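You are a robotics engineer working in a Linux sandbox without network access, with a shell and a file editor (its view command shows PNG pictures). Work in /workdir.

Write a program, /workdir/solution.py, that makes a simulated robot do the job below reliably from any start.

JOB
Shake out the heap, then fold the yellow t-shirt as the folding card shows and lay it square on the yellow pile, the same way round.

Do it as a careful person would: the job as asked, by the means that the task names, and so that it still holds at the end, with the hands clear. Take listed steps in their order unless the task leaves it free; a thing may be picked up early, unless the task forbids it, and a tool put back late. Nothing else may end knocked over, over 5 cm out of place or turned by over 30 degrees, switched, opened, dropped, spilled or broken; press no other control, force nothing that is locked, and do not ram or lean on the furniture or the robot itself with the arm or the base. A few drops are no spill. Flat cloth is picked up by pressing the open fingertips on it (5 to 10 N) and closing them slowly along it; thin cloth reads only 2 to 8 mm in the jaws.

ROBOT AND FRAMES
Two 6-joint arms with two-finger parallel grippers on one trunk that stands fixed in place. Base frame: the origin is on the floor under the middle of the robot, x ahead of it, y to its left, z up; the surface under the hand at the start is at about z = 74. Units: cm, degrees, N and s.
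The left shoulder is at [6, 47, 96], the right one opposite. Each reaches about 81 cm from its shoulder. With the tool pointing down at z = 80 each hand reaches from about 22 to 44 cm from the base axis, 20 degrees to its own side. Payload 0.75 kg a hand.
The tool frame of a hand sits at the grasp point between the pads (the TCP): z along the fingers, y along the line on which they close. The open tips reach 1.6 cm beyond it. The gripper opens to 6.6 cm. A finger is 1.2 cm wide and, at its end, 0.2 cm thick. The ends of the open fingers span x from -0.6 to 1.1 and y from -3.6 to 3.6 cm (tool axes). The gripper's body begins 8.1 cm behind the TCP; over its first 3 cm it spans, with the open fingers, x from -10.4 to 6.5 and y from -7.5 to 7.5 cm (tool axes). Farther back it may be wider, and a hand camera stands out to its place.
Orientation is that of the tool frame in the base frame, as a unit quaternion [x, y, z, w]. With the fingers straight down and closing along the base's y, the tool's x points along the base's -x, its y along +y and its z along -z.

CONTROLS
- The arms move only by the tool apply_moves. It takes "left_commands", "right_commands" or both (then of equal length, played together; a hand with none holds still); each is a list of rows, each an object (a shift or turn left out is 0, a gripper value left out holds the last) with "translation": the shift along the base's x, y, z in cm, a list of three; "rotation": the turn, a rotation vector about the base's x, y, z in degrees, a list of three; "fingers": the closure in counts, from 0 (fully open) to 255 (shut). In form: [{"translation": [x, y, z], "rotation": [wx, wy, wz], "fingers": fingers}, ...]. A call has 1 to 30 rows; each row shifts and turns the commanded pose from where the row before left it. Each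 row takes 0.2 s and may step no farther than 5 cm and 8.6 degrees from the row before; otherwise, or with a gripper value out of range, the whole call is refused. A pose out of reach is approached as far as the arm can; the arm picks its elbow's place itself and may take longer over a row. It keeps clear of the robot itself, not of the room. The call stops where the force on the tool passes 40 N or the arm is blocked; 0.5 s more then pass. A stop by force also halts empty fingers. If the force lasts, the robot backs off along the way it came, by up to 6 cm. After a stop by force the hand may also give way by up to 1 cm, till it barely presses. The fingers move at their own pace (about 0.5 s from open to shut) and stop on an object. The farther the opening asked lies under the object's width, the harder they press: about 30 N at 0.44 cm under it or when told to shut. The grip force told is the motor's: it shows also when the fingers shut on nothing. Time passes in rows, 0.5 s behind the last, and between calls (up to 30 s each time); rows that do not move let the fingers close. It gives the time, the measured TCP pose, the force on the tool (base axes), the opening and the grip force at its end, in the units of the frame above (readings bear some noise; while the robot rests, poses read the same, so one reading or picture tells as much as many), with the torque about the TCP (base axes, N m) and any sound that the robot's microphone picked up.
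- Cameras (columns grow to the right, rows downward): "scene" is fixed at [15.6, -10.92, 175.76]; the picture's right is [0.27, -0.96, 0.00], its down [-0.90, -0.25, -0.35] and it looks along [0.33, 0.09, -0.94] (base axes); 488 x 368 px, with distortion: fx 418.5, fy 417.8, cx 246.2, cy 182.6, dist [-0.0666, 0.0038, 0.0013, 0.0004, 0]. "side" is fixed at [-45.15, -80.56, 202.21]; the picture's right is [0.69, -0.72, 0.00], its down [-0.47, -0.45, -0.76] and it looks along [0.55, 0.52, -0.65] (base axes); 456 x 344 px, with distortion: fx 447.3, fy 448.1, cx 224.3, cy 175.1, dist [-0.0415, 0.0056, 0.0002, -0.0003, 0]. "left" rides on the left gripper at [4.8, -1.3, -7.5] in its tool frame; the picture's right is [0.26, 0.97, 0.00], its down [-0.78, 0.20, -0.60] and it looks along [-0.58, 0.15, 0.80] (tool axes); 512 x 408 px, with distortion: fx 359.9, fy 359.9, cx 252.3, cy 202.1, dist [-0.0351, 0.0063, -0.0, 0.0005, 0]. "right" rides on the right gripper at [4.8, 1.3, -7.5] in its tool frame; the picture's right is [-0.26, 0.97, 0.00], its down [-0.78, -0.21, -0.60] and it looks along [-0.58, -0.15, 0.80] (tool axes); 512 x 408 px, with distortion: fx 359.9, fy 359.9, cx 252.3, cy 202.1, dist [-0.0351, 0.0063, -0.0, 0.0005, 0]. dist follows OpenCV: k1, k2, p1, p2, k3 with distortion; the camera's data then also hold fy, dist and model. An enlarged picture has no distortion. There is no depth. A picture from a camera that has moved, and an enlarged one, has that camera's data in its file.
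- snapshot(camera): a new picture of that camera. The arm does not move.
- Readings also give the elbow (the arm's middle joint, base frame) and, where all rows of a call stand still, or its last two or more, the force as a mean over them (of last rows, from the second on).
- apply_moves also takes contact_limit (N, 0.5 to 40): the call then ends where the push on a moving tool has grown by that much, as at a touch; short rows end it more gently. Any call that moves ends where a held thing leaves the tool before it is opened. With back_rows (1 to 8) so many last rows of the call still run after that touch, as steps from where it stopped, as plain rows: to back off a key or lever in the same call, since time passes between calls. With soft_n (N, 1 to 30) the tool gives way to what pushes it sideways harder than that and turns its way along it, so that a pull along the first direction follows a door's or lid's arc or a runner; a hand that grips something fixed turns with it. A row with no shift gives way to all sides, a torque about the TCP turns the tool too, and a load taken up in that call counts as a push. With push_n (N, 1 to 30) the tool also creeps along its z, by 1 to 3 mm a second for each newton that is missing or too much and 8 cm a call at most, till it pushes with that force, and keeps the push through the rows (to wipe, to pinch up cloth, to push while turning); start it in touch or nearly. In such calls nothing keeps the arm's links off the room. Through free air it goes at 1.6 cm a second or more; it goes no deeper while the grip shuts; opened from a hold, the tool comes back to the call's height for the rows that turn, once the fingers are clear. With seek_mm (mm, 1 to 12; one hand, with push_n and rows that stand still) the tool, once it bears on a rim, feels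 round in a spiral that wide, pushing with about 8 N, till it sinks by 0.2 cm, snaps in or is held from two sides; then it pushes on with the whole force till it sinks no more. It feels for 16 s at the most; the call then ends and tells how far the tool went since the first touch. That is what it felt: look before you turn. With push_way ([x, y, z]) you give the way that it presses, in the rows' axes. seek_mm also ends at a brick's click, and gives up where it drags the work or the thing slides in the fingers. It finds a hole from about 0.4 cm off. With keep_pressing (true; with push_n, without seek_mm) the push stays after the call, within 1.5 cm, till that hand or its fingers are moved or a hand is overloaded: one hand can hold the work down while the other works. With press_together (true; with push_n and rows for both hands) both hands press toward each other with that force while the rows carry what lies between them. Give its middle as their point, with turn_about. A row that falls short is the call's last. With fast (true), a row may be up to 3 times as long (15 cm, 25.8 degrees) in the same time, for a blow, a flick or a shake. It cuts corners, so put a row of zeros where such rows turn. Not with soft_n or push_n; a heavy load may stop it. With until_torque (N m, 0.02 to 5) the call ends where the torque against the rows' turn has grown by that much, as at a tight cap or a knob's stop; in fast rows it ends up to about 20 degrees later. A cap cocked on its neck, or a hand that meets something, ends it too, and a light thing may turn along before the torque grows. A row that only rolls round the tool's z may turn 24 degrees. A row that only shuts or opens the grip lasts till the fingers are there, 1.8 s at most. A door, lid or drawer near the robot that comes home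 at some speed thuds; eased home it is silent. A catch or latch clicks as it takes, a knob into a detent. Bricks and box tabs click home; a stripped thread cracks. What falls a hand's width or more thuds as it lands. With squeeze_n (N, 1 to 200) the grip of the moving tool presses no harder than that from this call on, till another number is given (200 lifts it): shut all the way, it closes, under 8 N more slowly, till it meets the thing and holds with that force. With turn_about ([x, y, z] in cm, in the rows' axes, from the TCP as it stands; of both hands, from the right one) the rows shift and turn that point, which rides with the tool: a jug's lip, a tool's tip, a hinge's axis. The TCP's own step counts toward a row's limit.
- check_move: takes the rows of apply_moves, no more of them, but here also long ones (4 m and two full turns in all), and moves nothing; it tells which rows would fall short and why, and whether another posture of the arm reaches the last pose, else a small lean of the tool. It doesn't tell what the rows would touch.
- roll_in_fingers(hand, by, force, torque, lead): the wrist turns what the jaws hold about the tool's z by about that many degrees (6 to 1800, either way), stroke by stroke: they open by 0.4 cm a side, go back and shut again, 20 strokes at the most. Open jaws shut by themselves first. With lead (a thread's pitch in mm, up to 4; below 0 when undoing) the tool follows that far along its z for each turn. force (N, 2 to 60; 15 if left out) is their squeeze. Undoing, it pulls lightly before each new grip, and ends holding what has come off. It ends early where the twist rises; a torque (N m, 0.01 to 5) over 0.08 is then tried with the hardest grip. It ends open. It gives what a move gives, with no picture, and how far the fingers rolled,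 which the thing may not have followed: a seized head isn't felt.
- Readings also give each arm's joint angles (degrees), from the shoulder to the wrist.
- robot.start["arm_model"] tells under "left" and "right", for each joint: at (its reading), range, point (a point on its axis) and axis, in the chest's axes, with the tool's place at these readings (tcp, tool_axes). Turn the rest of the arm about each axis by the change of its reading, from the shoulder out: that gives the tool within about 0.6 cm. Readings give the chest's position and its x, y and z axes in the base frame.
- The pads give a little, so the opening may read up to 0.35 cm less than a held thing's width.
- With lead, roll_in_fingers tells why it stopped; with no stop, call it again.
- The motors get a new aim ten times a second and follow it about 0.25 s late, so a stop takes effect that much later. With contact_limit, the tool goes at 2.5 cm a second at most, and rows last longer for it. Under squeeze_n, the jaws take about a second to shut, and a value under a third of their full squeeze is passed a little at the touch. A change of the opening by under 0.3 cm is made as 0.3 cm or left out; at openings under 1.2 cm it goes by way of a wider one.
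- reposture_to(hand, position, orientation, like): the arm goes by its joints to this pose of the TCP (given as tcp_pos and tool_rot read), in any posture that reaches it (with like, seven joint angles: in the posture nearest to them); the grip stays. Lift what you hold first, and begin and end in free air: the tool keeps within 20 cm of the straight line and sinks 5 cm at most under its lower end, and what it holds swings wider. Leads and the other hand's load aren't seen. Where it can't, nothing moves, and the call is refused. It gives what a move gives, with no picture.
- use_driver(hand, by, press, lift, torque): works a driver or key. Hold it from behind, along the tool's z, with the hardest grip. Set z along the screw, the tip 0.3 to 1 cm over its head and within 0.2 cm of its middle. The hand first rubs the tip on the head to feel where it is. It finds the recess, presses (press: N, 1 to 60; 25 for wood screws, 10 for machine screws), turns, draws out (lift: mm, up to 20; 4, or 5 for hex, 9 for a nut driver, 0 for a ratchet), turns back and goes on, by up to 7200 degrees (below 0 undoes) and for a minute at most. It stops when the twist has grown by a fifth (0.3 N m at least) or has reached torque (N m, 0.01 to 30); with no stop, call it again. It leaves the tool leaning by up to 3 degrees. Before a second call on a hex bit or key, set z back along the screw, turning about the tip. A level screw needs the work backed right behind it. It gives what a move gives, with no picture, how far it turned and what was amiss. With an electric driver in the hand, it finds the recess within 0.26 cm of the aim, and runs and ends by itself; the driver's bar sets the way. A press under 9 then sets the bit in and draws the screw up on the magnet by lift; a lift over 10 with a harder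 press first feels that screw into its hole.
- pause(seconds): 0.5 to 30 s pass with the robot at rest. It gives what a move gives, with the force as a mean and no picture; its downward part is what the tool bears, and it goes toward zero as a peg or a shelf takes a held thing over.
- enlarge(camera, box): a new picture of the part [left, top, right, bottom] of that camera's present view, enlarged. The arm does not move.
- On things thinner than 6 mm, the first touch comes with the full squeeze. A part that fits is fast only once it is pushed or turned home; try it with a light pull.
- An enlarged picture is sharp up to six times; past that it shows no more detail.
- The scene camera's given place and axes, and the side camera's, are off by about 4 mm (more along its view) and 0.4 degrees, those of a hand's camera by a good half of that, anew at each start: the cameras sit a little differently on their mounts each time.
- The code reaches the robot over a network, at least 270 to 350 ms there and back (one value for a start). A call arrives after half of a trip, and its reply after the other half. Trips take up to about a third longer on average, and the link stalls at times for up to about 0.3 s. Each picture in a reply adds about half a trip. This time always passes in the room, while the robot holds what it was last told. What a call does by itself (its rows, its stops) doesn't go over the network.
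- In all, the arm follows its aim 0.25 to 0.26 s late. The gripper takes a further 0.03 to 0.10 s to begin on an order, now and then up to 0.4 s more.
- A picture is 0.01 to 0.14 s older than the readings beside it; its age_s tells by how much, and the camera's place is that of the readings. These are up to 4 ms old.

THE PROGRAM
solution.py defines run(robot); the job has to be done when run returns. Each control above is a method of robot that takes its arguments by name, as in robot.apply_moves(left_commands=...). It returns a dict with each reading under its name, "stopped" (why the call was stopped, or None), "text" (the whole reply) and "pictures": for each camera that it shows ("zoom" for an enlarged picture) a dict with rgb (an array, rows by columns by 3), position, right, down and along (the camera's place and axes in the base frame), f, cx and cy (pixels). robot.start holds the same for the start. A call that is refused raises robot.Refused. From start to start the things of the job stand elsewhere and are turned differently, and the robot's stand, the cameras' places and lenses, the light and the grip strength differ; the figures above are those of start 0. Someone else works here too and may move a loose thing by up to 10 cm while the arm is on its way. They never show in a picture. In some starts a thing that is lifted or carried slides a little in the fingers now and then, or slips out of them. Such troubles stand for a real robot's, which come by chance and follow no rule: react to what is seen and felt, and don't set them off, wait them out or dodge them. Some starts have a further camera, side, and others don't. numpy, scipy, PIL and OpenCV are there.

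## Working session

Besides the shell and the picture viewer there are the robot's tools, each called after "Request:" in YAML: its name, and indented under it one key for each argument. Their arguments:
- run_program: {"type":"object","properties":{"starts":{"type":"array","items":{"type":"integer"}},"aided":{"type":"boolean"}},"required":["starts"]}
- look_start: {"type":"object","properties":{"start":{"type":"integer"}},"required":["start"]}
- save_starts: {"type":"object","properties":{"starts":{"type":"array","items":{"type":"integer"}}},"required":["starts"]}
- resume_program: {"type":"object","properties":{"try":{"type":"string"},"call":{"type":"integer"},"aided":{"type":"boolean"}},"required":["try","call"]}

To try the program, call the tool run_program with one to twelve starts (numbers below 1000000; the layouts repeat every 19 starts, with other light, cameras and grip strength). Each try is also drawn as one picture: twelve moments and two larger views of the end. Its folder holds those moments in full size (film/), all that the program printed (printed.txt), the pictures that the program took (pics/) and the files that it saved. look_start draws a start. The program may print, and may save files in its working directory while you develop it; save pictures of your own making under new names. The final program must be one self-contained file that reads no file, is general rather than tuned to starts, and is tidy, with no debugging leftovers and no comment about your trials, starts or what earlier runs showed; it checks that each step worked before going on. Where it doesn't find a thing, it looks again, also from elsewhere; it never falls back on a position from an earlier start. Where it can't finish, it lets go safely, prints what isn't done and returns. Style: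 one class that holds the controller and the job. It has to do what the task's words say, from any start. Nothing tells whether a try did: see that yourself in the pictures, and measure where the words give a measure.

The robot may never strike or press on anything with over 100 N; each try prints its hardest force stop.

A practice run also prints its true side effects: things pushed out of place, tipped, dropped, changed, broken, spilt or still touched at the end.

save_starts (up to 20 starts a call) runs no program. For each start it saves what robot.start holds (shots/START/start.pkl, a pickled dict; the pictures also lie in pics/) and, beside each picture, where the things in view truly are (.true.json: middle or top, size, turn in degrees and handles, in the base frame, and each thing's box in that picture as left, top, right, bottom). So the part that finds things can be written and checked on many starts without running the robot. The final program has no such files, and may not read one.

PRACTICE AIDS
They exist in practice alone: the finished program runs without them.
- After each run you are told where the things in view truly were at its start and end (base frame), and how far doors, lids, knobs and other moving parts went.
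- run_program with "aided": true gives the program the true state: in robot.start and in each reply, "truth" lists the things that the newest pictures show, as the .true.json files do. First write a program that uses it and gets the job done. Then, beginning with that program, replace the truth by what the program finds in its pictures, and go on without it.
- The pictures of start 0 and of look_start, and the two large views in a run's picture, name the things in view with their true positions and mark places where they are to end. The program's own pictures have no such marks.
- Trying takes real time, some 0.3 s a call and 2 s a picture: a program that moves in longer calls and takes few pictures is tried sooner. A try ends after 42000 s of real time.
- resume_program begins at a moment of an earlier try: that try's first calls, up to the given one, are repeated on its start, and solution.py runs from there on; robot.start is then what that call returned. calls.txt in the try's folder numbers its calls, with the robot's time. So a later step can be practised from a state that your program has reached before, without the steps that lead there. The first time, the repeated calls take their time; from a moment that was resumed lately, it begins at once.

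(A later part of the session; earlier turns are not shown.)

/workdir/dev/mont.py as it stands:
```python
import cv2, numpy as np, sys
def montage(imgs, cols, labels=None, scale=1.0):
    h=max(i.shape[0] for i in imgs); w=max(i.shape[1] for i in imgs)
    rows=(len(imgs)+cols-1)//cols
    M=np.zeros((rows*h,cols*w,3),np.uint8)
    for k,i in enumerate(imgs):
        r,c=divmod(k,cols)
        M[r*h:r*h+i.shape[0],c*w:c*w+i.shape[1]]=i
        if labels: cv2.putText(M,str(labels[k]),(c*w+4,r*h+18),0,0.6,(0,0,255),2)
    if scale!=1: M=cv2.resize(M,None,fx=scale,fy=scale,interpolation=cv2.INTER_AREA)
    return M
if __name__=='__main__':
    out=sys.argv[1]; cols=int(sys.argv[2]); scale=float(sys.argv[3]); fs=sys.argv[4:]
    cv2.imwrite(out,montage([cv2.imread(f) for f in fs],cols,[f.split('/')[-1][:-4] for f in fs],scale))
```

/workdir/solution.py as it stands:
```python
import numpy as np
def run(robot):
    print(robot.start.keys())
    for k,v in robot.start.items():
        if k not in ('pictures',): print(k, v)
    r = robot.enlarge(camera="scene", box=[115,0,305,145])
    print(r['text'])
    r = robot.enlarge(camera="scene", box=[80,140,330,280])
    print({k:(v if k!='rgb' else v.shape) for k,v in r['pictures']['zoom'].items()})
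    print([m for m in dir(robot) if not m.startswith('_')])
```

View /workdir/tmp/m1.png

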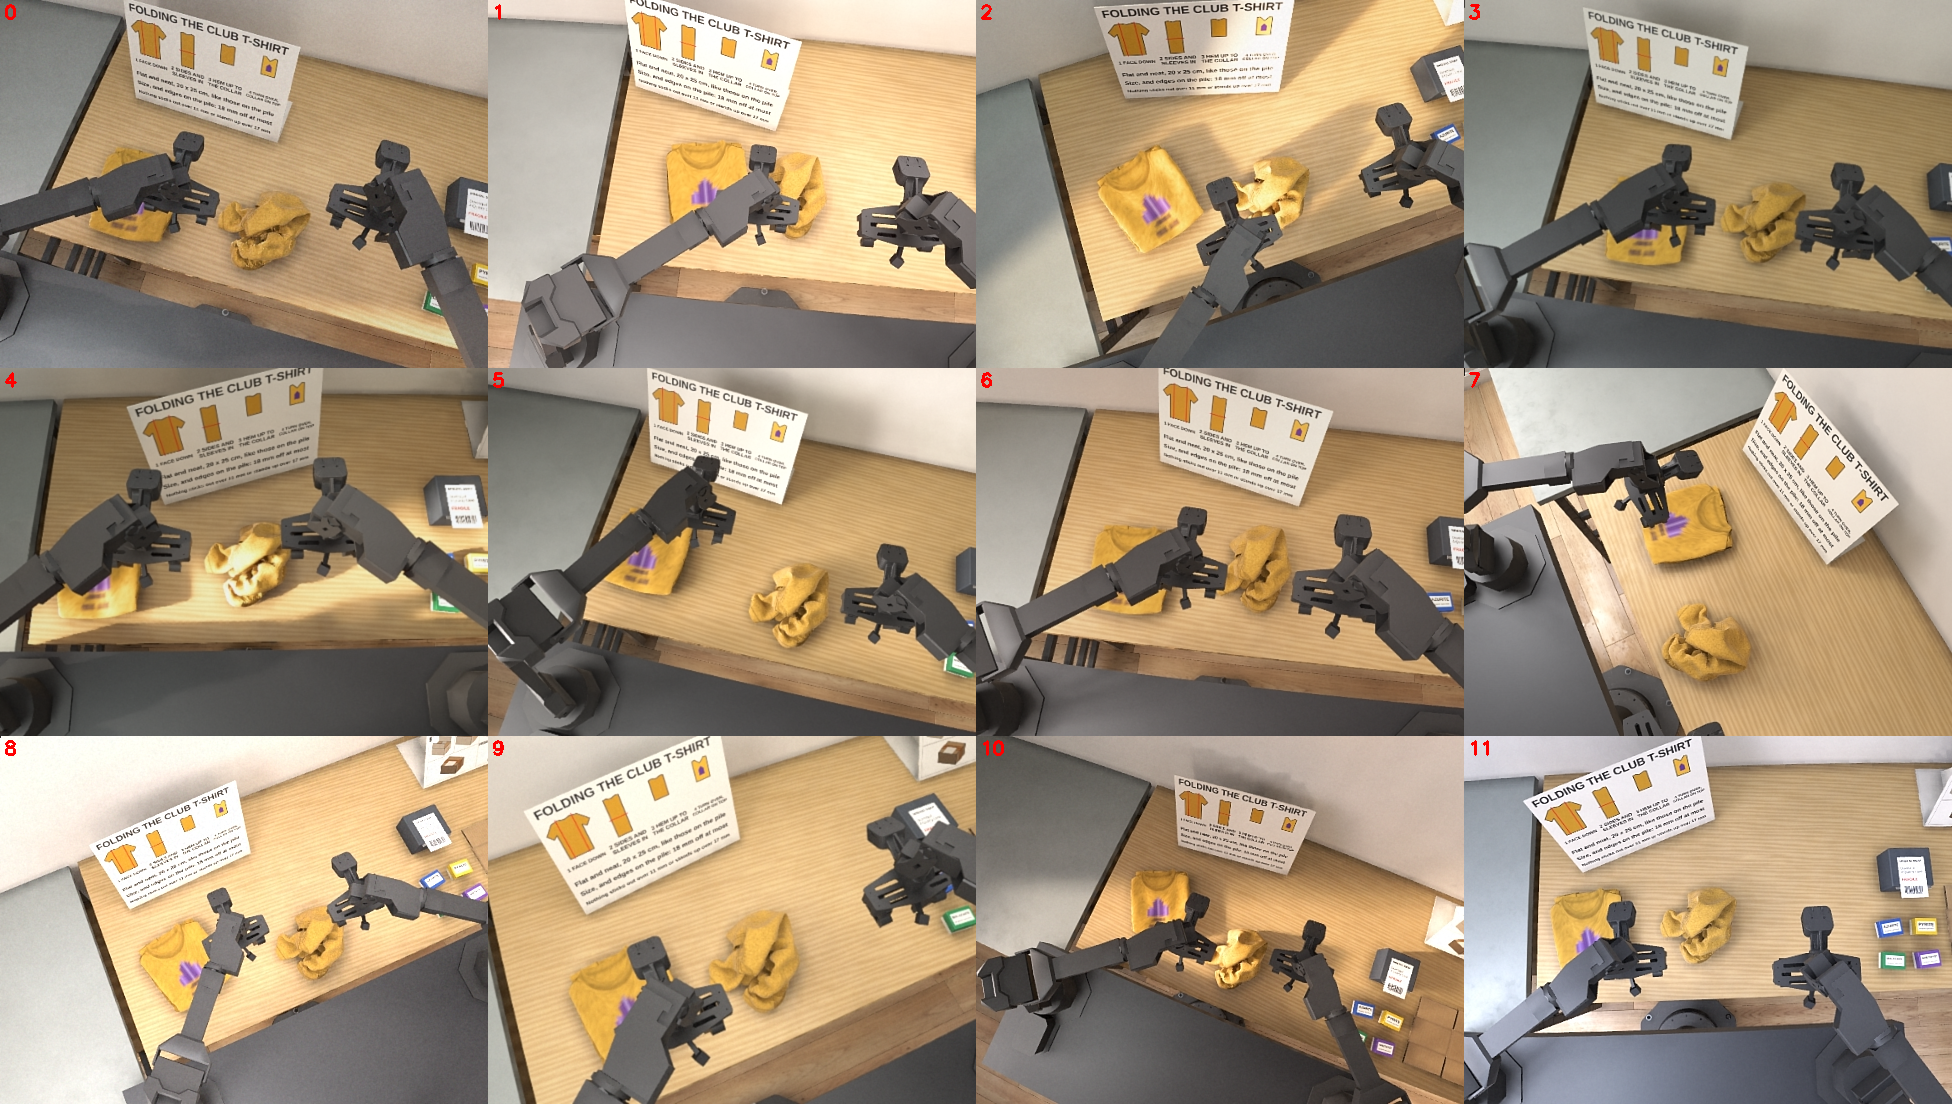

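View /workdir/tmp/m2.png

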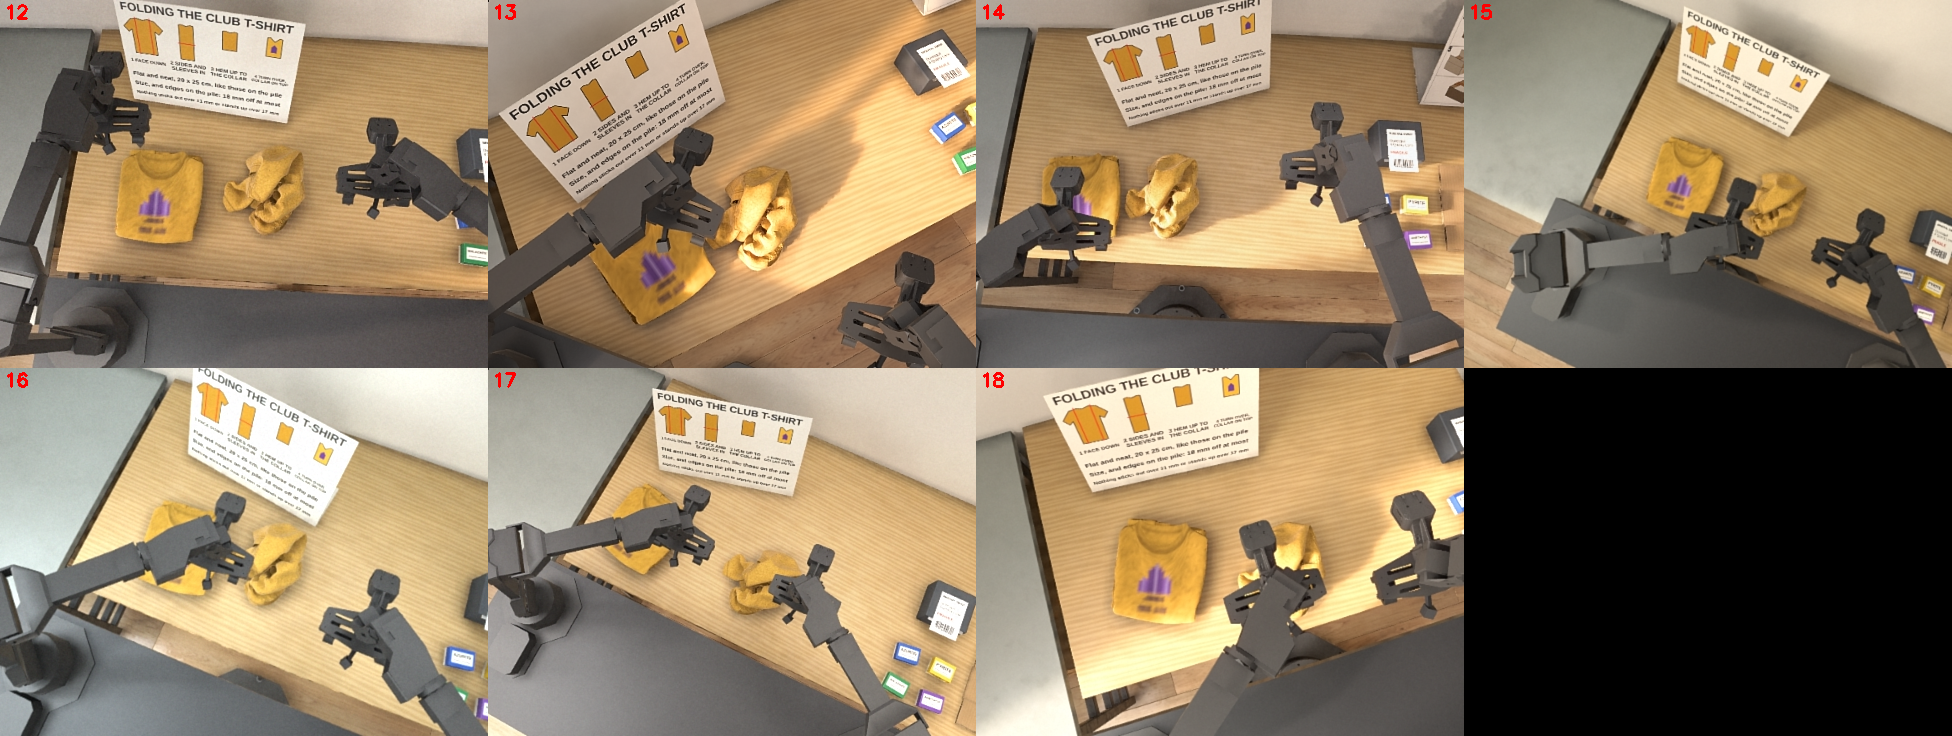

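```bash
cd /workdir; which gcc g++ cc clang; python3 --version; python3 -c "import numba" ; python3 -c "import torch"; python3 -c "import mujoco"; python3 -c "import matplotlib"; python3 -c "import sklearn"; python3 -c "import skimage"
```

```text
Python 3.13.15which: no gcc in (/usr/local/sbin:/usr/local/bin:/usr/sbin:/usr/bin:/sbin:/bin)
which: no g++ in (/usr/local/sbin:/usr/local/bin:/usr/sbin:/usr/bin:/sbin:/bin)
which: no cc in (/usr/local/sbin:/usr/local/bin:/usr/sbin:/usr/bin:/sbin:/bin)
which: no clang in (/usr/local/sbin:/usr/local/bin:/usr/sbin:/usr/bin:/sbin:/bin)
Traceback (most recent call last):
  File "<string>", line 1, in <module>
    import numba
ModuleNotFoundError: No module named 'numba'
Traceback (most recent call last):
  File "<string>", line 1, in <module>
    import torch
ModuleNotFoundError: No module named 'torch'
Traceback (most recent call last):
  File "<string>", line 1, in <module>
    import matplotlib
ModuleNotFoundError: No module named 'matplotlib'
Traceback (most recent call last):
  File "<string>", line 1, in <module>
    import sklearn
ModuleNotFoundError: No module named 'sklearn'
Traceback (most recent call last):
  File "<string>", line 1, in <module>
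    import skimage
ModuleNotFoundError: No module named 'skimage'
```

```bash
cd /workdir; cat > dev/geo.py <<'EOF'
import numpy as np, cv2, pickle, json
def project(pic, P):
    P=np.asarray(P,float)
    d=P-np.asarray(pic['position'])
    z=d@np.asarray(pic['along']); x=d@np.asarray(pic['right'])/z; y=d@np.asarray(pic['down'])/z
    if pic.get('dist') is not None:
        k1,k2,p1,p2,k3=pic['dist']; r2=x*x+y*y; g=1+k1*r2+k2*r2*r2+k3*r2**3
        x,y=x*g+2*p1*x*y+p2*(r2+2*x*x), y*g+p1*(r2+2*y*y)+2*p2*x*y
    return np.stack([pic['f']*x+pic['cx'], pic.get('fy',pic['f'])*y+pic['cy']],-1)
def ortho(pic,z=74,x0=10,x1=95,y0=-70,y1=70,s=4):
    xs=x1-(np.arange(int((x1-x0)*s))+.5)/s; ys=y1-(np.arange(int((y1-y0)*s))+.5)/s
    X,Y=np.meshgrid(xs,ys,indexing='ij')
    uv=project(pic,np.stack([X,Y,np.full_like(X,z)],-1)).astype(np.float32)
    return cv2.remap(pic['rgb'],uv[...,0],uv[...,1],cv2.INTER_CUBIC)
def grid(im,x0=10,x1=95,y0=-70,y1=70,s=4,step=10):
    im=im.copy()
    for x in range(int(np.ceil(x0/step))*step,int(x1)+1,step):
        r=int((x1-x)*s); 
        cv2.putText(im,str(x),(0,r),0,0.35,(255,0,0),1)
        for y in range(int(np.ceil(y0/step))*step,int(y1)+1,step):
            c=int((y1-y)*s); cv2.circle(im,(c,r),1,(255,0,0),-1)
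    for y in range(int(np.ceil(y0/step))*step,int(y1)+1,step):
        cv2.putText(im,str(y),(int((y1-y)*s)-8,im.shape[0]-3),0,0.35,(255,0,0),1)
    return im
def load_pic(path):
    d=json.load(open(path[:-4]+'.json')); d['rgb']=cv2.imread(path)[:,:,::-1].copy(); return d
EOF
python3 - <<'EOF'
import pickle,sys,cv2,json,numpy as np
sys.path.insert(0,'dev')
from mont import montage
from geo import *
ims=[]
for s in range(19):
    d=pickle.load(open(f'shots/{s}/start.pkl','rb'))
    ims.append(grid(ortho(d['pictures']['scene'])[:,:,::-1]))
cv2.imwrite('tmp/m1.png',montage(ims[:9],3,list(range(9))))
cv2.imwrite('tmp/m2.png',montage(ims[9:],3,list(range(9,19))))
EOF
```

```text
(no output)
```

View /workdir/tmp/m1.png

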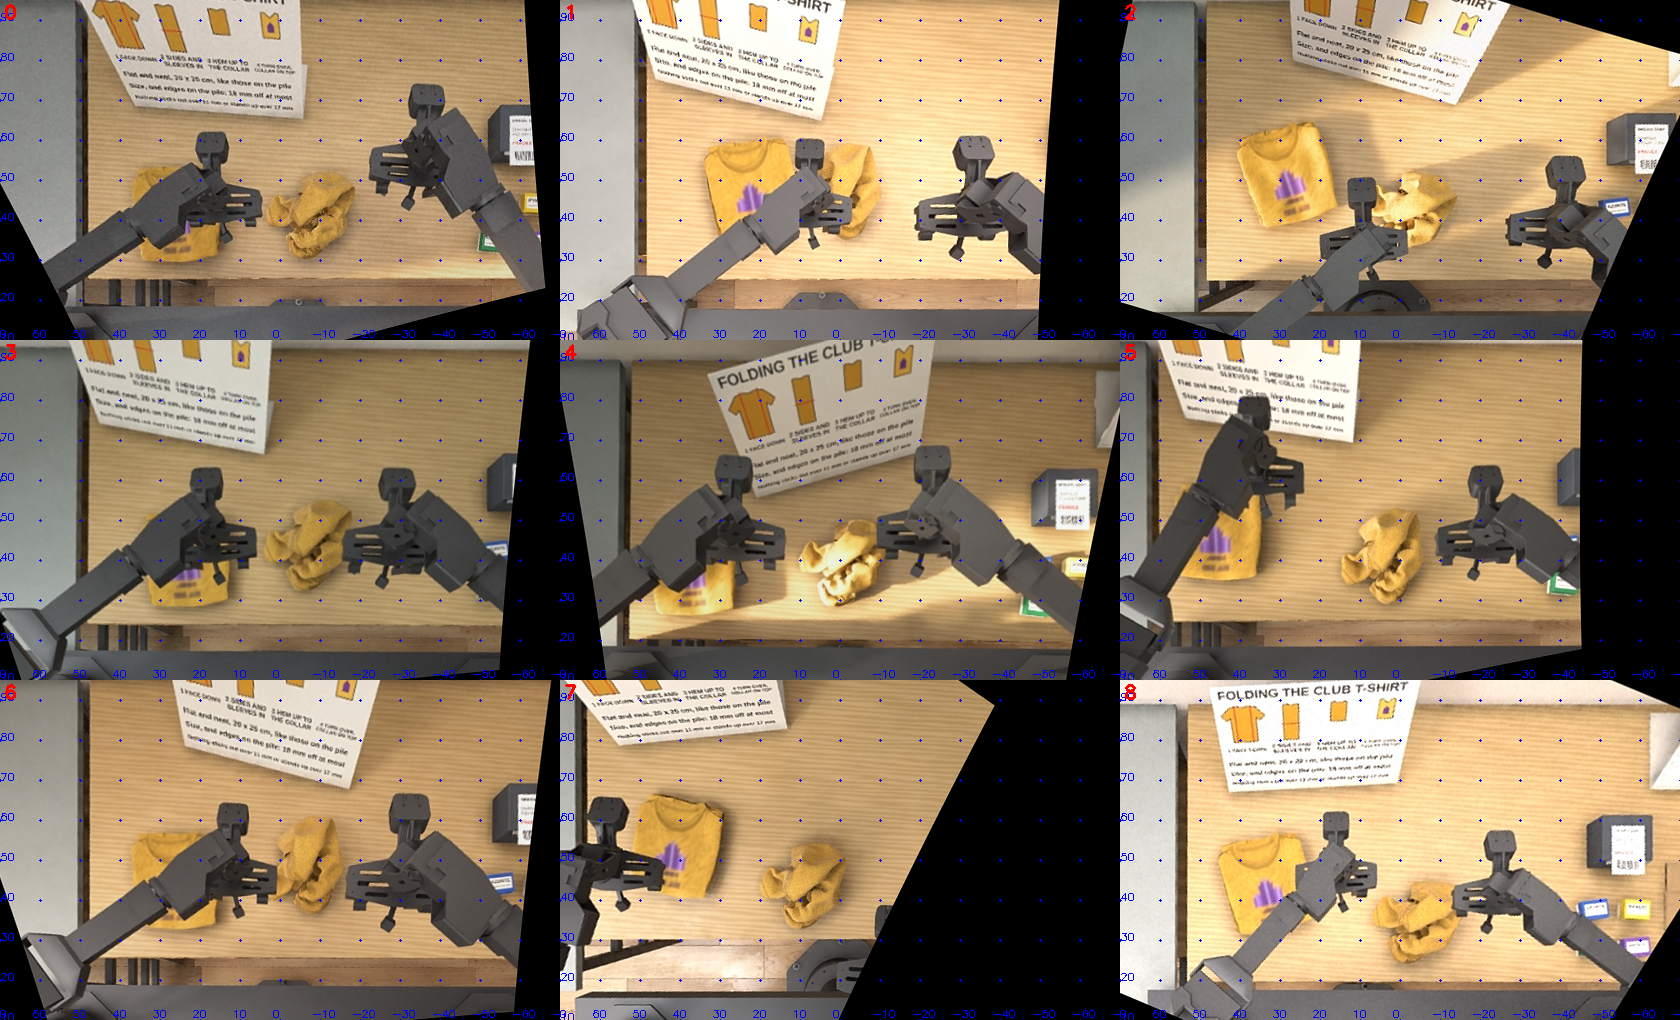

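View /workdir/tmp/m2.png

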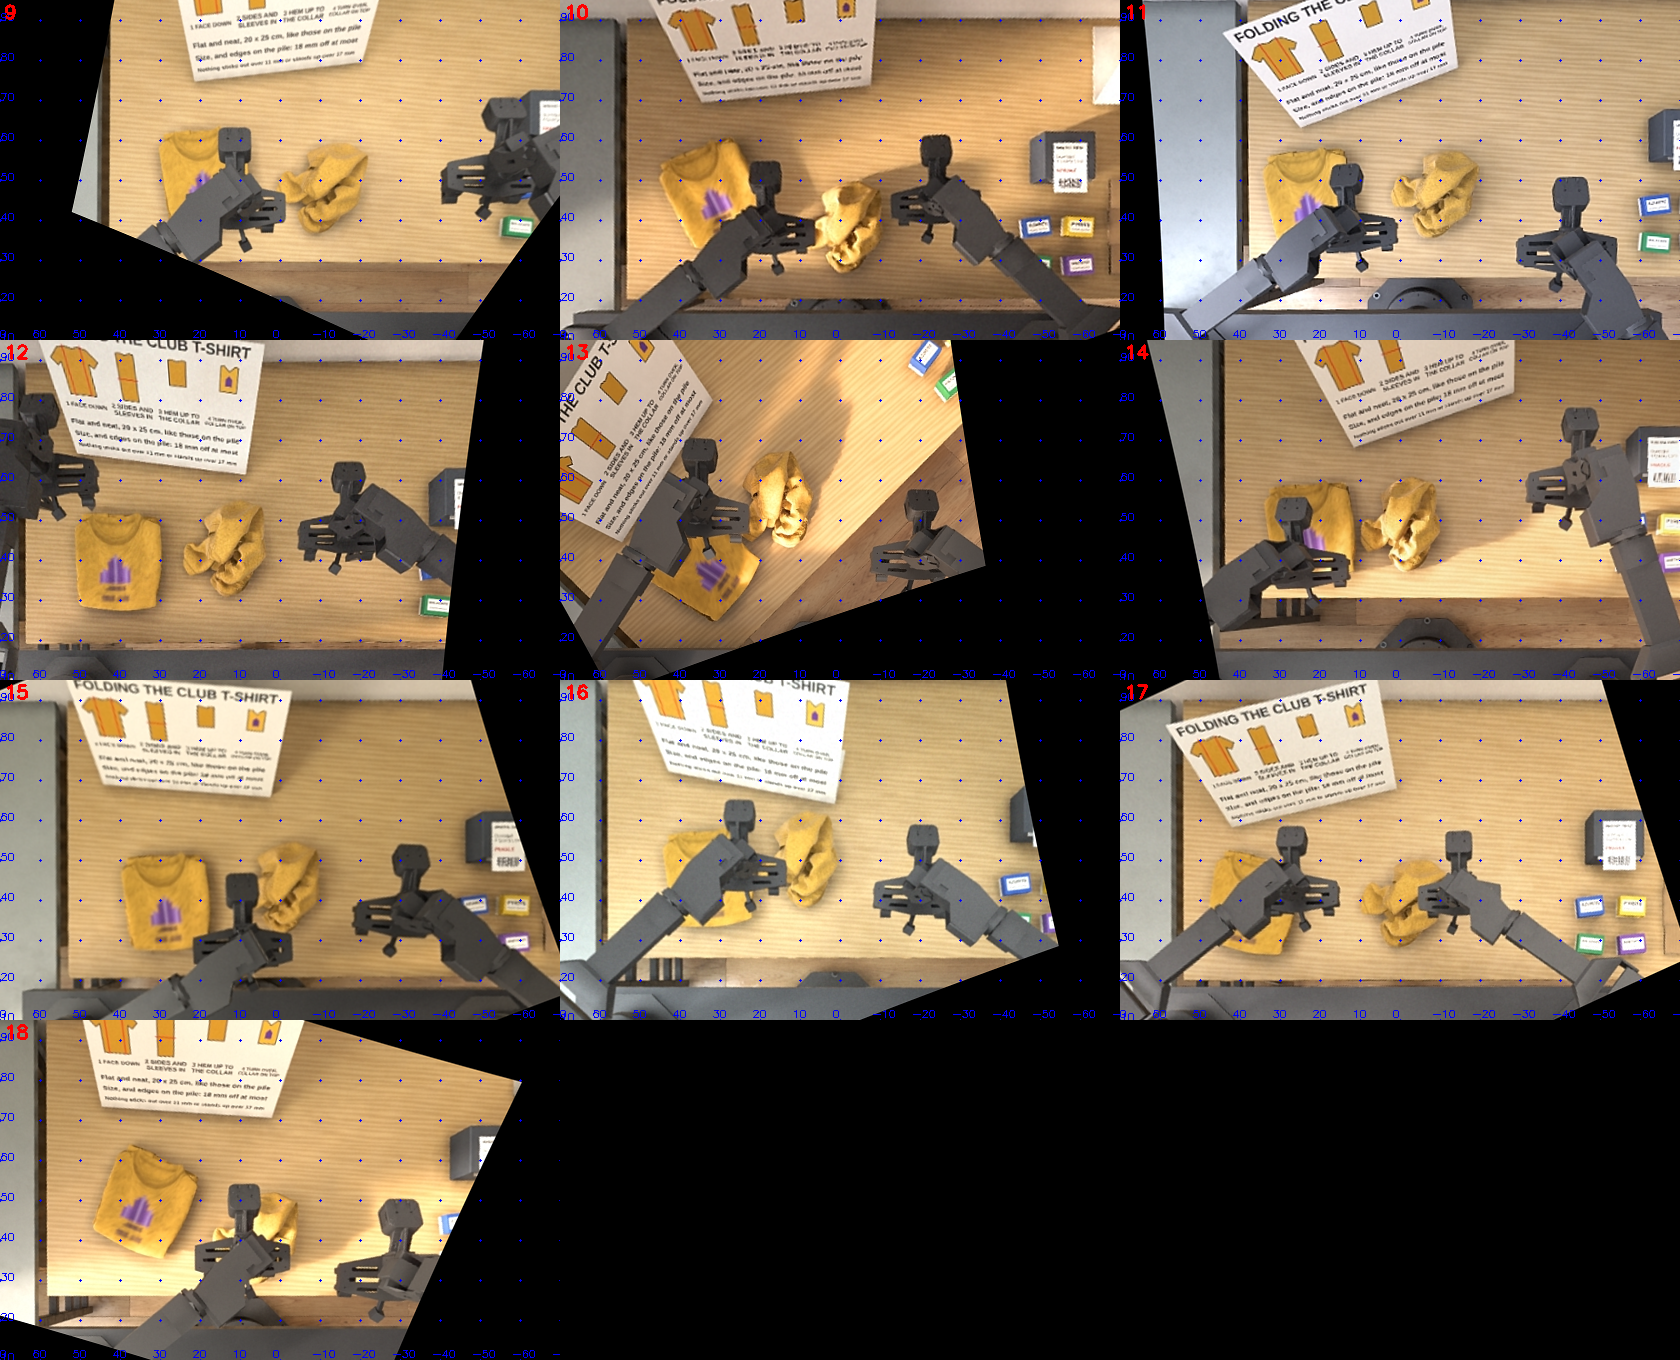

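```bash
cd /workdir; cat > dev/core0.py <<'EOF'
import time, os, sys
import numpy as np, cv2
from scipy.spatial.transform import Rotation as Rot, Slerp

HANDS=('left','right')
SH={'left':np.array([6,47,96.]),'right':np.array([6,-47,96.])}
def unit(v):
    v=np.asarray(v,float); return v/np.linalg.norm(v)
def frame(z,y):
    z=unit(z); y=np.asarray(y,float); y=unit(y-z*(y@z)); return Rot.from_matrix(np.stack([np.cross(y,z),y,z],1))
DOWN=frame([0,0,-1],[0,1,0])
def tool(lean_az=0,lean=0,close_az=90):
    a,l,c=np.radians([lean_az,lean,close_az])
    return frame([np.cos(a)*np.sin(l),np.sin(a)*np.sin(l),-np.cos(l)],[np.cos(c),np.sin(c),0])
class Ctl:
    def __init__(s,robot):
        s.robot=robot; s.r=robot.start; s.t0=time.time(); s.n=0
        s.cmd={h:[np.array(s.r[h+'_tcp_pos']),Rot.from_quat(s.r[h+'_tool_rot'])] for h in HANDS}
    def pos(s,h): return np.array(s.r[h+'_tcp_pos'])
    def rot(s,h): return Rot.from_quat(s.r[h+'_tool_rot'])
    def sync(s,h): s.cmd[h]=[s.pos(h),s.rot(h)]
    def log(s,tag=''):
        r=s.r
        print(f"[{s.n}] {tag} wall {time.time()-s.t0:.0f} t {r['time_s']} stop {r['stopped']} pics {list(r.get('pictures',{}))}")
        for h in HANDS:
            e=(s.rot(h)*s.cmd[h][1].inv()).as_rotvec(degrees=True)
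            print('    ',h[0],r[h+'_tcp_pos'],'err',np.round(s.pos(h)-s.cmd[h][0],2),np.round(e,1),'F',r[h+'_contact_force'],'w',r[h+'_gripper_width'],r[h+'_grasp_force'],'q',r[h+'_joint angles'])
        if r.get('truth'):
            for t in r['truth']:
                if t['name']=='yellow t-shirt': print('     T',{k:v for k,v in t.items() if k not in('name','corners')})
    def call(s,name,**kw):
        r=getattr(s.robot,name)(**kw); s.n+=1
        if 'left_tcp_pos' in r: s.r=r
        return r
    def rows(s,h,p,R,n,f=None):
        p0,R0=s.cmd[h]
        d=(np.asarray(p,float)-p0)/n; w=(R*R0.inv()).as_rotvec(degrees=True)/n
        s.cmd[h]=[np.asarray(p,float),R]
        row={'translation':d.tolist(),'rotation':w.tolist()}
        if f is not None: row['fingers']=int(f)
        return [dict(row) for _ in range(n)]
    def path(s,steps,v=4.5,w=8,tag='',**kw):
        """steps: list of dicts hand->(p,R,f), optional n"""
        out={h:[] for h in HANDS if any(h in st for st in steps)}
        for st in steps:
            n=st.get('n',1); tg={}
            for h in out:
                p,R,f=(tuple(st.get(h,()))+(None,)*3)[:3]
                p=s.cmd[h][0] if p is None else np.asarray(p,float); R=s.cmd[h][1] if R is None else R
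                tg[h]=(p,R,f)
                n=max(n,int(np.ceil(np.linalg.norm(p-s.cmd[h][0])/st.get('v',v))),int(np.ceil(np.degrees((R*s.cmd[h][1].inv()).magnitude())/w)))
            for h in out: out[h]+=s.rows(h,tg[h][0],tg[h][1],n,tg[h][2])
        N=len(next(iter(out.values())))
        for i in range(0,N,30):
            s.call('apply_moves',**{h+'_commands':out[h][i:i+30] for h in out},**kw)
            if s.r['stopped']:
                s.log(tag+' STOP'); print(s.r['text'].split('time_s')[0])
                for h in out: s.sync(h)
                return False
        s.log(tag); return True
    def go(s,tag='',n=1,**kw):
        st={h:kw.pop(h) for h in HANDS if h in kw}; st['n']=n
        return s.path([st],tag=tag,**kw)
    def snap(s,cam='scene'):
        return s.call('snapshot',camera=cam)['pictures'][cam]
    def zoom(s,box,cam='scene'):
        return s.call('enlarge',camera=cam,box=[int(b) for b in box])['pictures']['zoom']
EOF
cat > dev/e1.py <<'EOF'
def run(robot):
    print(os.getcwd(), os.listdir('.'), os.path.exists('/workdir/dev'))
    c=Ctl(robot)
    c.go('park',left=([25,55,105],DOWN),right=([25,-55,105],DOWN))
    print(c.r['text'])
    c.go('still',left=(),right=())
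    c.go('still',left=(),right=())
    c.snap(); c.zoom([205,180,325,280]); c.zoom([75,135,195,250])
    R=tool(50,20,140)
    c.go('above',right=([42,-9,92],R,0))
    c.go('down',right=([42,-9,78],R,0),v=2)
    c.go('close',right=(None,None,255))
    c.go('lift',right=([42,-9,100],R,255))
    c.snap(); c.snap('side')
    c.go('lift',right=([42,-9,130],tool(50,80,140),255))
    c.snap(); c.snap('side'); c.snap('left'); c.snap('right')
    c.log('end')
EOF
cat dev/core0.py dev/e1.py > solution.py
```

```text
(no output)
```

Request:
run_program:
  starts: [0]
  aided: true

```text
start 0: the program ran to its end; ended at 22 s after 17 calls; force stops 0; side effects: club tee is still touched; picture: runs/003_start0/film.png
truly, at the start (base frame, cm): yellow t-shirt middle [40.8, -9.1, 77.5], its own corners (two of the hem, then the upper outer ends) [[42.4, -15.5, 74.1], [38.4, -9.7, 74.1], [43.3, 1.2, 74.1], [45.0, -7.3, 74.1]], the middle of its top edge [43.2, -7.9, 81.6], 17% lying open; folded yellow t-shirt middle [40.5, 24.6, 77.1], turned -85.0 degrees; folded yellow t-shirt middle [41.7, 25.4, 75.0], turned -88.0 degrees; malachite box middle [33.5, -52.6, 75.7], turned -96.0 degrees; azurite box middle [42.7, -52.6, 75.7], turned -83.0 degrees; folding card middle [73.0, 14.4, 88.5], turned -95.0 degrees
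truly, at the end (base frame, cm): yellow t-shirt middle [45.1, -7.3, 116.7], its own corners (two of the hem, then the upper outer ends) [[40.5, -9.6, 94.0], [42.0, -7.8, 104.0], [52.0, -0.2, 124.1], [51.8, -10.1, 103.6]], the middle of its top edge [45.9, -7.5, 130.2], 10% lying open; folded yellow t-shirt middle [40.5, 24.6, 77.1], turned -85.0 degrees
truly, parts that move: brown carton left wall turns from 90 (shut) to 0 (open) degrees: 2 at the start, 2 to 2 on the way, 2 at the end
, 1.1, 91.3, -23.3]
     r [41.97, -9.14, 78.61] err [-0.03 -0.14  0.61] [0.8 0.1 0.1] F [0.9, -0.1, 3.8] w 6.6 0.1 q [45.6, 36.0, 0.0, 94.5, 4.6, 29.3, -8.0]
     T {'centre': [41.1, -9.1, 76.3], 'top_z': 82.1, 'own_corners': [[42.3, -15.4, 74.1], [38.4, -9.7, 74.1], [43.3, 2.2, 74.1], [45.0, -7.3, 74.1]], 'lies_open': 0.18, 'neck': [43.5, -8.8, 77.9]}
[9] close wall 63 t 14.4 stop None pics []
     l [24.62, 54.66, 105.52] err [-0.38 -0.34  0.52] [-1.1 -0.2  0.2] F [0.2, -0.6, -0.1] w 6.6 0.0 q [-23.5, -29.9, 0.0, 118.9, 1.1, 91.3, -23.3]
     r [41.91, -9.1, 78.46] err [-0.09 -0.1   0.46] [1.  0.2 0.4] F [0.8, 0.3, 3.0] w 0.96 29.9 q [45.6, 36.1, 0.0, 94.7, 5.3, 28.7, -8.9]
     T {'centre': [41.0, -9.2, 76.3], 'top_z': 82.0, 'own_corners': [[42.0, -15.6, 74.1], [38.1, -9.8, 74.1], [43.2, 2.4, 74.1], [45.0, -7.2, 74.1]], 'lies_open': 0.17, 'neck': [44.3, -8.4, 77.6]}
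[10] lift wall 95 t 16.3 stop None pics []
     l [24.65, 54.67, 105.53] err [-0.35 -0.33  0.53] [-1.1 -0.2  0.2] F [-1.2, -1.0, -0.1] w 6.6 0.0 q [-23.5, -29.9, 0.0, 118.9, 1.1, 91.3, -23.3]
     r [41.7, -9.17, 98.44] err [-0.3  -0.17 -1.56] [-0.7  1.9  0.9] F [0.3, -0.2, -2.5] w 0.96 29.8 q [45.6, 20.7, 0.0, 78.0, 3.0, 63.3, -6.0]
     T {'centre': [41.5, -10.2, 87.0], 'top_z': 99.9, 'own_corners': [[39.3, -18.1, 74.1], [38.7, -12.1, 75.7], [46.6, -2.0, 86.3], [46.3, -7.8, 74.1]], 'lies_open': 0.12, 'neck': [43.5, -8.1, 97.3]}
[13] lift wall 148 t 20.0 stop None pics []
     l [24.66, 54.68, 105.55] err [-0.34 -0.32  0.55] [-1.  -0.3  0.2] F [-0.9, -1.8, 0.4] w 6.6 0.1 q [-23.5, -29.8, 0.0, 118.8, 1.1, 91.3, -23.3]
     r [42.77, -8.38, 128.2] err [ 0.77  0.62 -1.8 ] [-1.4  1.5  1.1] F [0.3, 0.5, -2.4] w 0.96 29.2 q [43.7, -2.7, 0.0, 81.0, 17.4, 25.0, -17.2]
     T {'centre': [45.1, -7.3, 116.5], 'top_z': 131.6, 'own_corners': [[41.1, -9.7, 93.8], [42.0, -7.8, 103.8], [51.9, -0.1, 123.8], [51.5, -10.2, 103.4]], 'lies_open': 0.1, 'neck': [45.8, -7.4, 130.0]}
[17] end wall 180 t 20.0 stop None pics []
     l [24.66, 54.68, 105.55] err [-0.34 -0.32  0.55] [-1.  -0.3  0.2] F [-0.9, -1.8, 0.4] w 6.6 0.1 q [-23.5, -29.8, 0.0, 118.8, 1.1, 91.3, -23.3]
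     r [42.77, -8.38, 128.2] err [ 0.77  0.62 -1.8 ] [-1.4  1.5  1.1] F [0.3, 0.5, -2.4] w 0.96 29.2 q [43.7, -2.7, 0.0, 81.0, 17.4, 25.0, -17.2]
     T {'centre': [45.1, -7.3, 116.5], 'top_z': 131.6, 'own_corners': [[41.1, -9.7, 93.8], [42.0, -7.8, 103.8], [51.9, -0.1, 123.8], [51.5, -10.2, 103.4]], 'lies_open': 0.1, 'neck': [45.8, -7.4, 130.0]}
```

```bash
cd /workdir; cut -c1-260 runs/003_start0/printed.txt | head -60; ls runs/003_start0/pics; python3 dev/mont.py tmp/a.png 3 1 $(ls runs/003_start0/pics/*.png | grep -v 000_)
```

```text
/workdir/runs/003_start0 ['.link', 'solution.py', 'printed.txt', 'pics'] True
[1] park wall 2 t 2.9 stop None pics []
     l [24.5, 54.57, 105.32] err [-0.5  -0.43  0.32] [-1.1  0.1  0.3] F [-1.4, -0.5, -1.4] w 6.6 0.1 q [-23.3, -29.9, 0.0, 119.3, 1.0, 91.2, -23.0]
     r [25.15, -54.88, 105.65] err [0.15 0.12 0.65] [ 0.8 -0.1 -0.3] F [0.9, -1.3, 0.5] w 6.6 0.0 q [-23.1, -28.8, 0.0, 117.9, 0.8, 91.1, -22.8]
     T {'centre': [40.8, -9.1, 77.5], 'top_z': 84.3, 'own_corners': [[42.4, -15.5, 74.1], [38.4, -9.7, 74.1], [43.3, 1.2, 74.1], [45.0, -7.3, 74.1]], 'lies_open': 0.17, 'neck': [43.2, -7.9, 81.6]}
time_s: 2.9
left_tcp_pos: [24.5, 54.57, 105.32]
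left_tool_rot: [-0.003, 1.0, -0.01, -0.001]
left_contact_force: [-1.4, -0.5, -1.4]
left_wrist_torque: [0.03, -0.04, 0.01]
left_gripper_width: 6.6
left_grasp_force: 0.1
left_joint angles: [-23.3, -29.9, 0.0, 119.3, 1.0, 91.2, -23.0]
left_elbow: [-2.98, 43.1, 124.99]
right_tcp_pos: [25.15, -54.88, 105.65]
right_tool_rot: [0.003, 1.0, 0.007, 0.001]
right_contact_force: [0.9, -1.3, 0.5]
right_wrist_torque: [-0.05, -0.01, -0.03]
right_gripper_width: 6.6
right_grasp_force: 0.0
right_joint angles: [-23.1, -28.8, 0.0, 117.9, 0.8, 91.1, -22.8]
right_elbow: [-2.49, -43.39, 125.21]
left joints allow a turn about the tool's z of: [150.0, -190.0]
right joints allow a turn about the tool's z of: [190.0, -150.0]
chest position: [-0.0, 0.0, 95.99]
chest axes: [[1.0, 0.0, 0.0], [0.0, 1.0, 0.0], [0.0, 0.0, 1.0]]
[2] still wall 3 t 4.0 stop None pics []
     l [24.53, 54.58, 105.37] err [-0.47 -0.42  0.37] [-1.1  0.   0.2] F [-1.2, -0.9, -1.5] w 6.6 0.1 q [-23.3, -29.9, 0.0, 119.2, 1.1, 91.3, -23.2]
     r [25.12, -54.88, 105.64] err [0.12 0.12 0.64] [ 0.9 -0.1 -0.1] F [0.6, -0.3, 0.4] w 6.6 0.1 q [-23.2, -28.8, 0.0, 117.9, 0.8, 91.1, -23.1]
     T {'centre': [40.8, -9.1, 77.5], 'top_z': 84.3, 'own_corners': [[42.4, -15.5, 74.1], [38.4, -9.7, 74.1], [43.3, 1.2, 74.1], [45.0, -7.3, 74.1]], 'lies_open': 0.17, 'neck': [43.2, -7.9, 81.6]}
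[3] still wall 4 t 5.0 stop None pics []
     l [24.55, 54.57, 105.41] err [-0.45 -0.43  0.41] [-1.1  0.   0.2] F [-1.4, -0.6, -1.7] w 6.6 0.0 q [-23.3, -29.9, 0.0, 119.1, 1.1, 91.3, -23.2]
     r [25.11, -54.88, 105.63] err [0.11 0.12 0.63] [ 0.9 -0.1 -0.1] F [0.5, 0.1, 0.8] w 6.6 0.1 q [-23.2, -28.8, 0.0, 117.9, 0.8, 91.2, -23.1]
     T {'centre': [40.8, -9.1, 77.5], 'top_z': 84.3, 'own_corners': [[42.4, -15.5, 74.1], [38.4, -9.7, 74.1], [43.3, 1.2, 74.1], [45.0, -7.3, 74.1]], 'lies_open': 0.17, 'neck': [43.2, -7.9, 81.6]}
[7] above wall 8 t 9.9 stop None pics []
     l [24.59, 54.64, 105.47] err [-0.41 -0.36  0.47] [-1.1 -0.1  0.1] F [-1.3, -0.9, -2.0] w 6.6 0.1 q [-23.4, -29.9, 0.0, 119.0, 1.1, 91.3, -23.3]
     r [41.38, -9.77, 91.96] err [-0.62 -0.77 -0.04] [-0.   1.1 -0.2] F [-1.9, -2.2, 0.0] w 6.6 0.1 q [45.6, 22.1, 0.0, 88.9, 2.8, 49.9, -5.5]
     T {'centre': [40.8, -9.1, 77.5], 'top_z': 84.3, 'own_corners': [[42.4, -15.5, 74.1], [38.4, -9.7, 74.1], [43.3, 1.2, 74.1], [45.0, -7.3, 74.1]], 'lies_open': 0.17, 'neck': [43.2, -7.9, 81.6]}
[8] down wall 23 t 12.2 stop None pics []
     l [24.61, 54.65, 105.5] err [-0.39 -0.35  0.5 ] [-1.1 -0.2  0.2] F [-0.6, -0.8, -0.4] w 6.6 0.2 q [-23.4, -29.9, 0.0, 118.9, 1.1, 91.3, -23.3]
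     r [41.97, -9.14, 78.61] err [-0.03 -0.14  0.61] [0.8 0.1 0.1] F [0.9, -0.1, 3.8] w 6.6 0.1 q [45.6, 36.0, 0.0, 94.5, 4.6, 29.3, -8.0]
     T {'centre': [41.1, -9.1, 76.3], 'top_z': 82.1, 'own_corners': [[42.3, -15.4, 74.1], [38.4, -9.7, 74.1], [43.3, 2.2, 74.1], [45.0, -7.3, 74.1]], 'lies_open': 0.18, 'neck': [43.5, -8.8, 77.9]}
[9] close wall 63 t 14.4 stop None pics []
     l [24.62, 54.66, 105.52] err [-0.38 -0.34  0.52] [-1.1 -0.2  0.2] F [0.2, -0.6, -0.1] w 6.6 0.0 q [-23.5, -29.9, 0.0, 118.9, 1.1, 91.3, -23.3]
     r [41.91, -9.1, 78.46] err [-0.09 -0.1   0.46] [1.  0.2 0.4] F [0.8, 0.3, 3.0] w 0.96 29.9 q [45.6, 36.1, 0.0, 94.7, 5.3, 28.7, -8.9]
     T {'centre': [41.0, -9.2, 76.3], 'top_z': 82.0, 'own_corners': [[42.0, -15.6, 74.1], [38.1, -9.8, 74.1], [43.2, 2.4, 74.1], [45.0, -7.2, 74.1]], 'lies_open': 0.17, 'neck': [44.3, -8.4, 77.6]}
[10] lift wall 95 t 16.3 stop None pics []
     l [24.65, 54.67, 105.53] err [-0.35 -0.33  0.53] [-1.1 -0.2  0.2] F [-1.2, -1.0, -0.1] w 6.6 0.0 q [-23.5, -29.9, 0.0, 118.9, 1.1, 91.3, -23.3]
     r [41.7, -9.17, 98.44] err [-0.3  -0.17 -1.56] [-0.7  1.9  0.9] F [0.3, -0.2, -2.5] w 0.96 29.8 q [45.6, 20.7, 0.0, 78.0, 3.0, 63.3, -6.0]
     T {'centre': [41.5, -10.2, 87.0], 'top_z': 99.9, 'own_corners': [[39.3, -18.1, 74.1], [38.7, -12.1, 75.7], [46.6, -2.0, 86.3], [46.3, -7.8, 74.1]], 'lies_open': 0.12, 'neck': [43.5, -8.1, 97.3]}
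[13] lift wall 148 t 20.0 stop None pics []
     l [24.66, 54.68, 105.55] err [-0.34 -0.32  0.55] [-1.  -0.3  0.2] F [-0.9, -1.8, 0.4] w 6.6 0.1 q [-23.5, -29.8, 0.0, 118.8, 1.1, 91.3, -23.3]
     r [42.77, -8.38, 128.2] err [ 0.77  0.62 -1.8 ] [-1.4  1.5  1.1] F [0.3, 0.5, -2.4] w 0.96 29.2 q [43.7, -2.7, 0.0, 81.0, 17.4, 25.0, -17.2]
     T {'centre': [45.1, -7.3, 116.5], 'top_z': 131.6, 'own_corners': [[41.1, -9.7, 93.8], [42.0, -7.8, 103.8], [51.9, -0.1, 123.8], [51.5, -10.2, 103.4]], 'lies_open': 0.1, 'neck': [45.8, -7.4, 130.0]}
[17] end wall 180 t 20.0 stop None pics []
     l [24.66, 54.68, 105.55] err [-0.34 -0.32  0.55] [-1.  -0.3  0.2] F [-0.9, -1.8, 0.4] w 6.6 0.1 q [-23.5, -29.8, 0.0, 118.8, 1.1, 91.3, -23.3]
     r [42.77, -8.38, 128.2] err [ 0.77  0.62 -1.8 ] [-1.4  1.5  1.1] F [0.3, 0.5, -2.4] w 0.96 29.2 q [43.7, -2.7, 0.0, 81.0, 17.4, 25.0, -17.2]
     T {'centre': [45.1, -7.3, 116.5], 'top_z': 131.6, 'own_corners': [[41.1, -9.7, 93.8], [42.0, -7.8, 103.8], [51.9, -0.1, 123.8], [51.5, -10.2, 103.4]], 'lies_open': 0.1, 'neck': [45.8, -7.4, 130.0]}
000_left.json
000_left.png
000_right.json
000_right.png
000_scene.json
000_scene.png
000_side.json
000_side.png
005_scene.json
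005_scene.png
006_zoom.json
006_zoom.png
007_zoom.json
007_zoom.png
013_scene.json
013_scene.png
014_side.json
014_side.png
016_scene.json
016_scene.png
017_side.json
017_side.png
018_left.json
018_left.png
019_right.json
019_right.png
```

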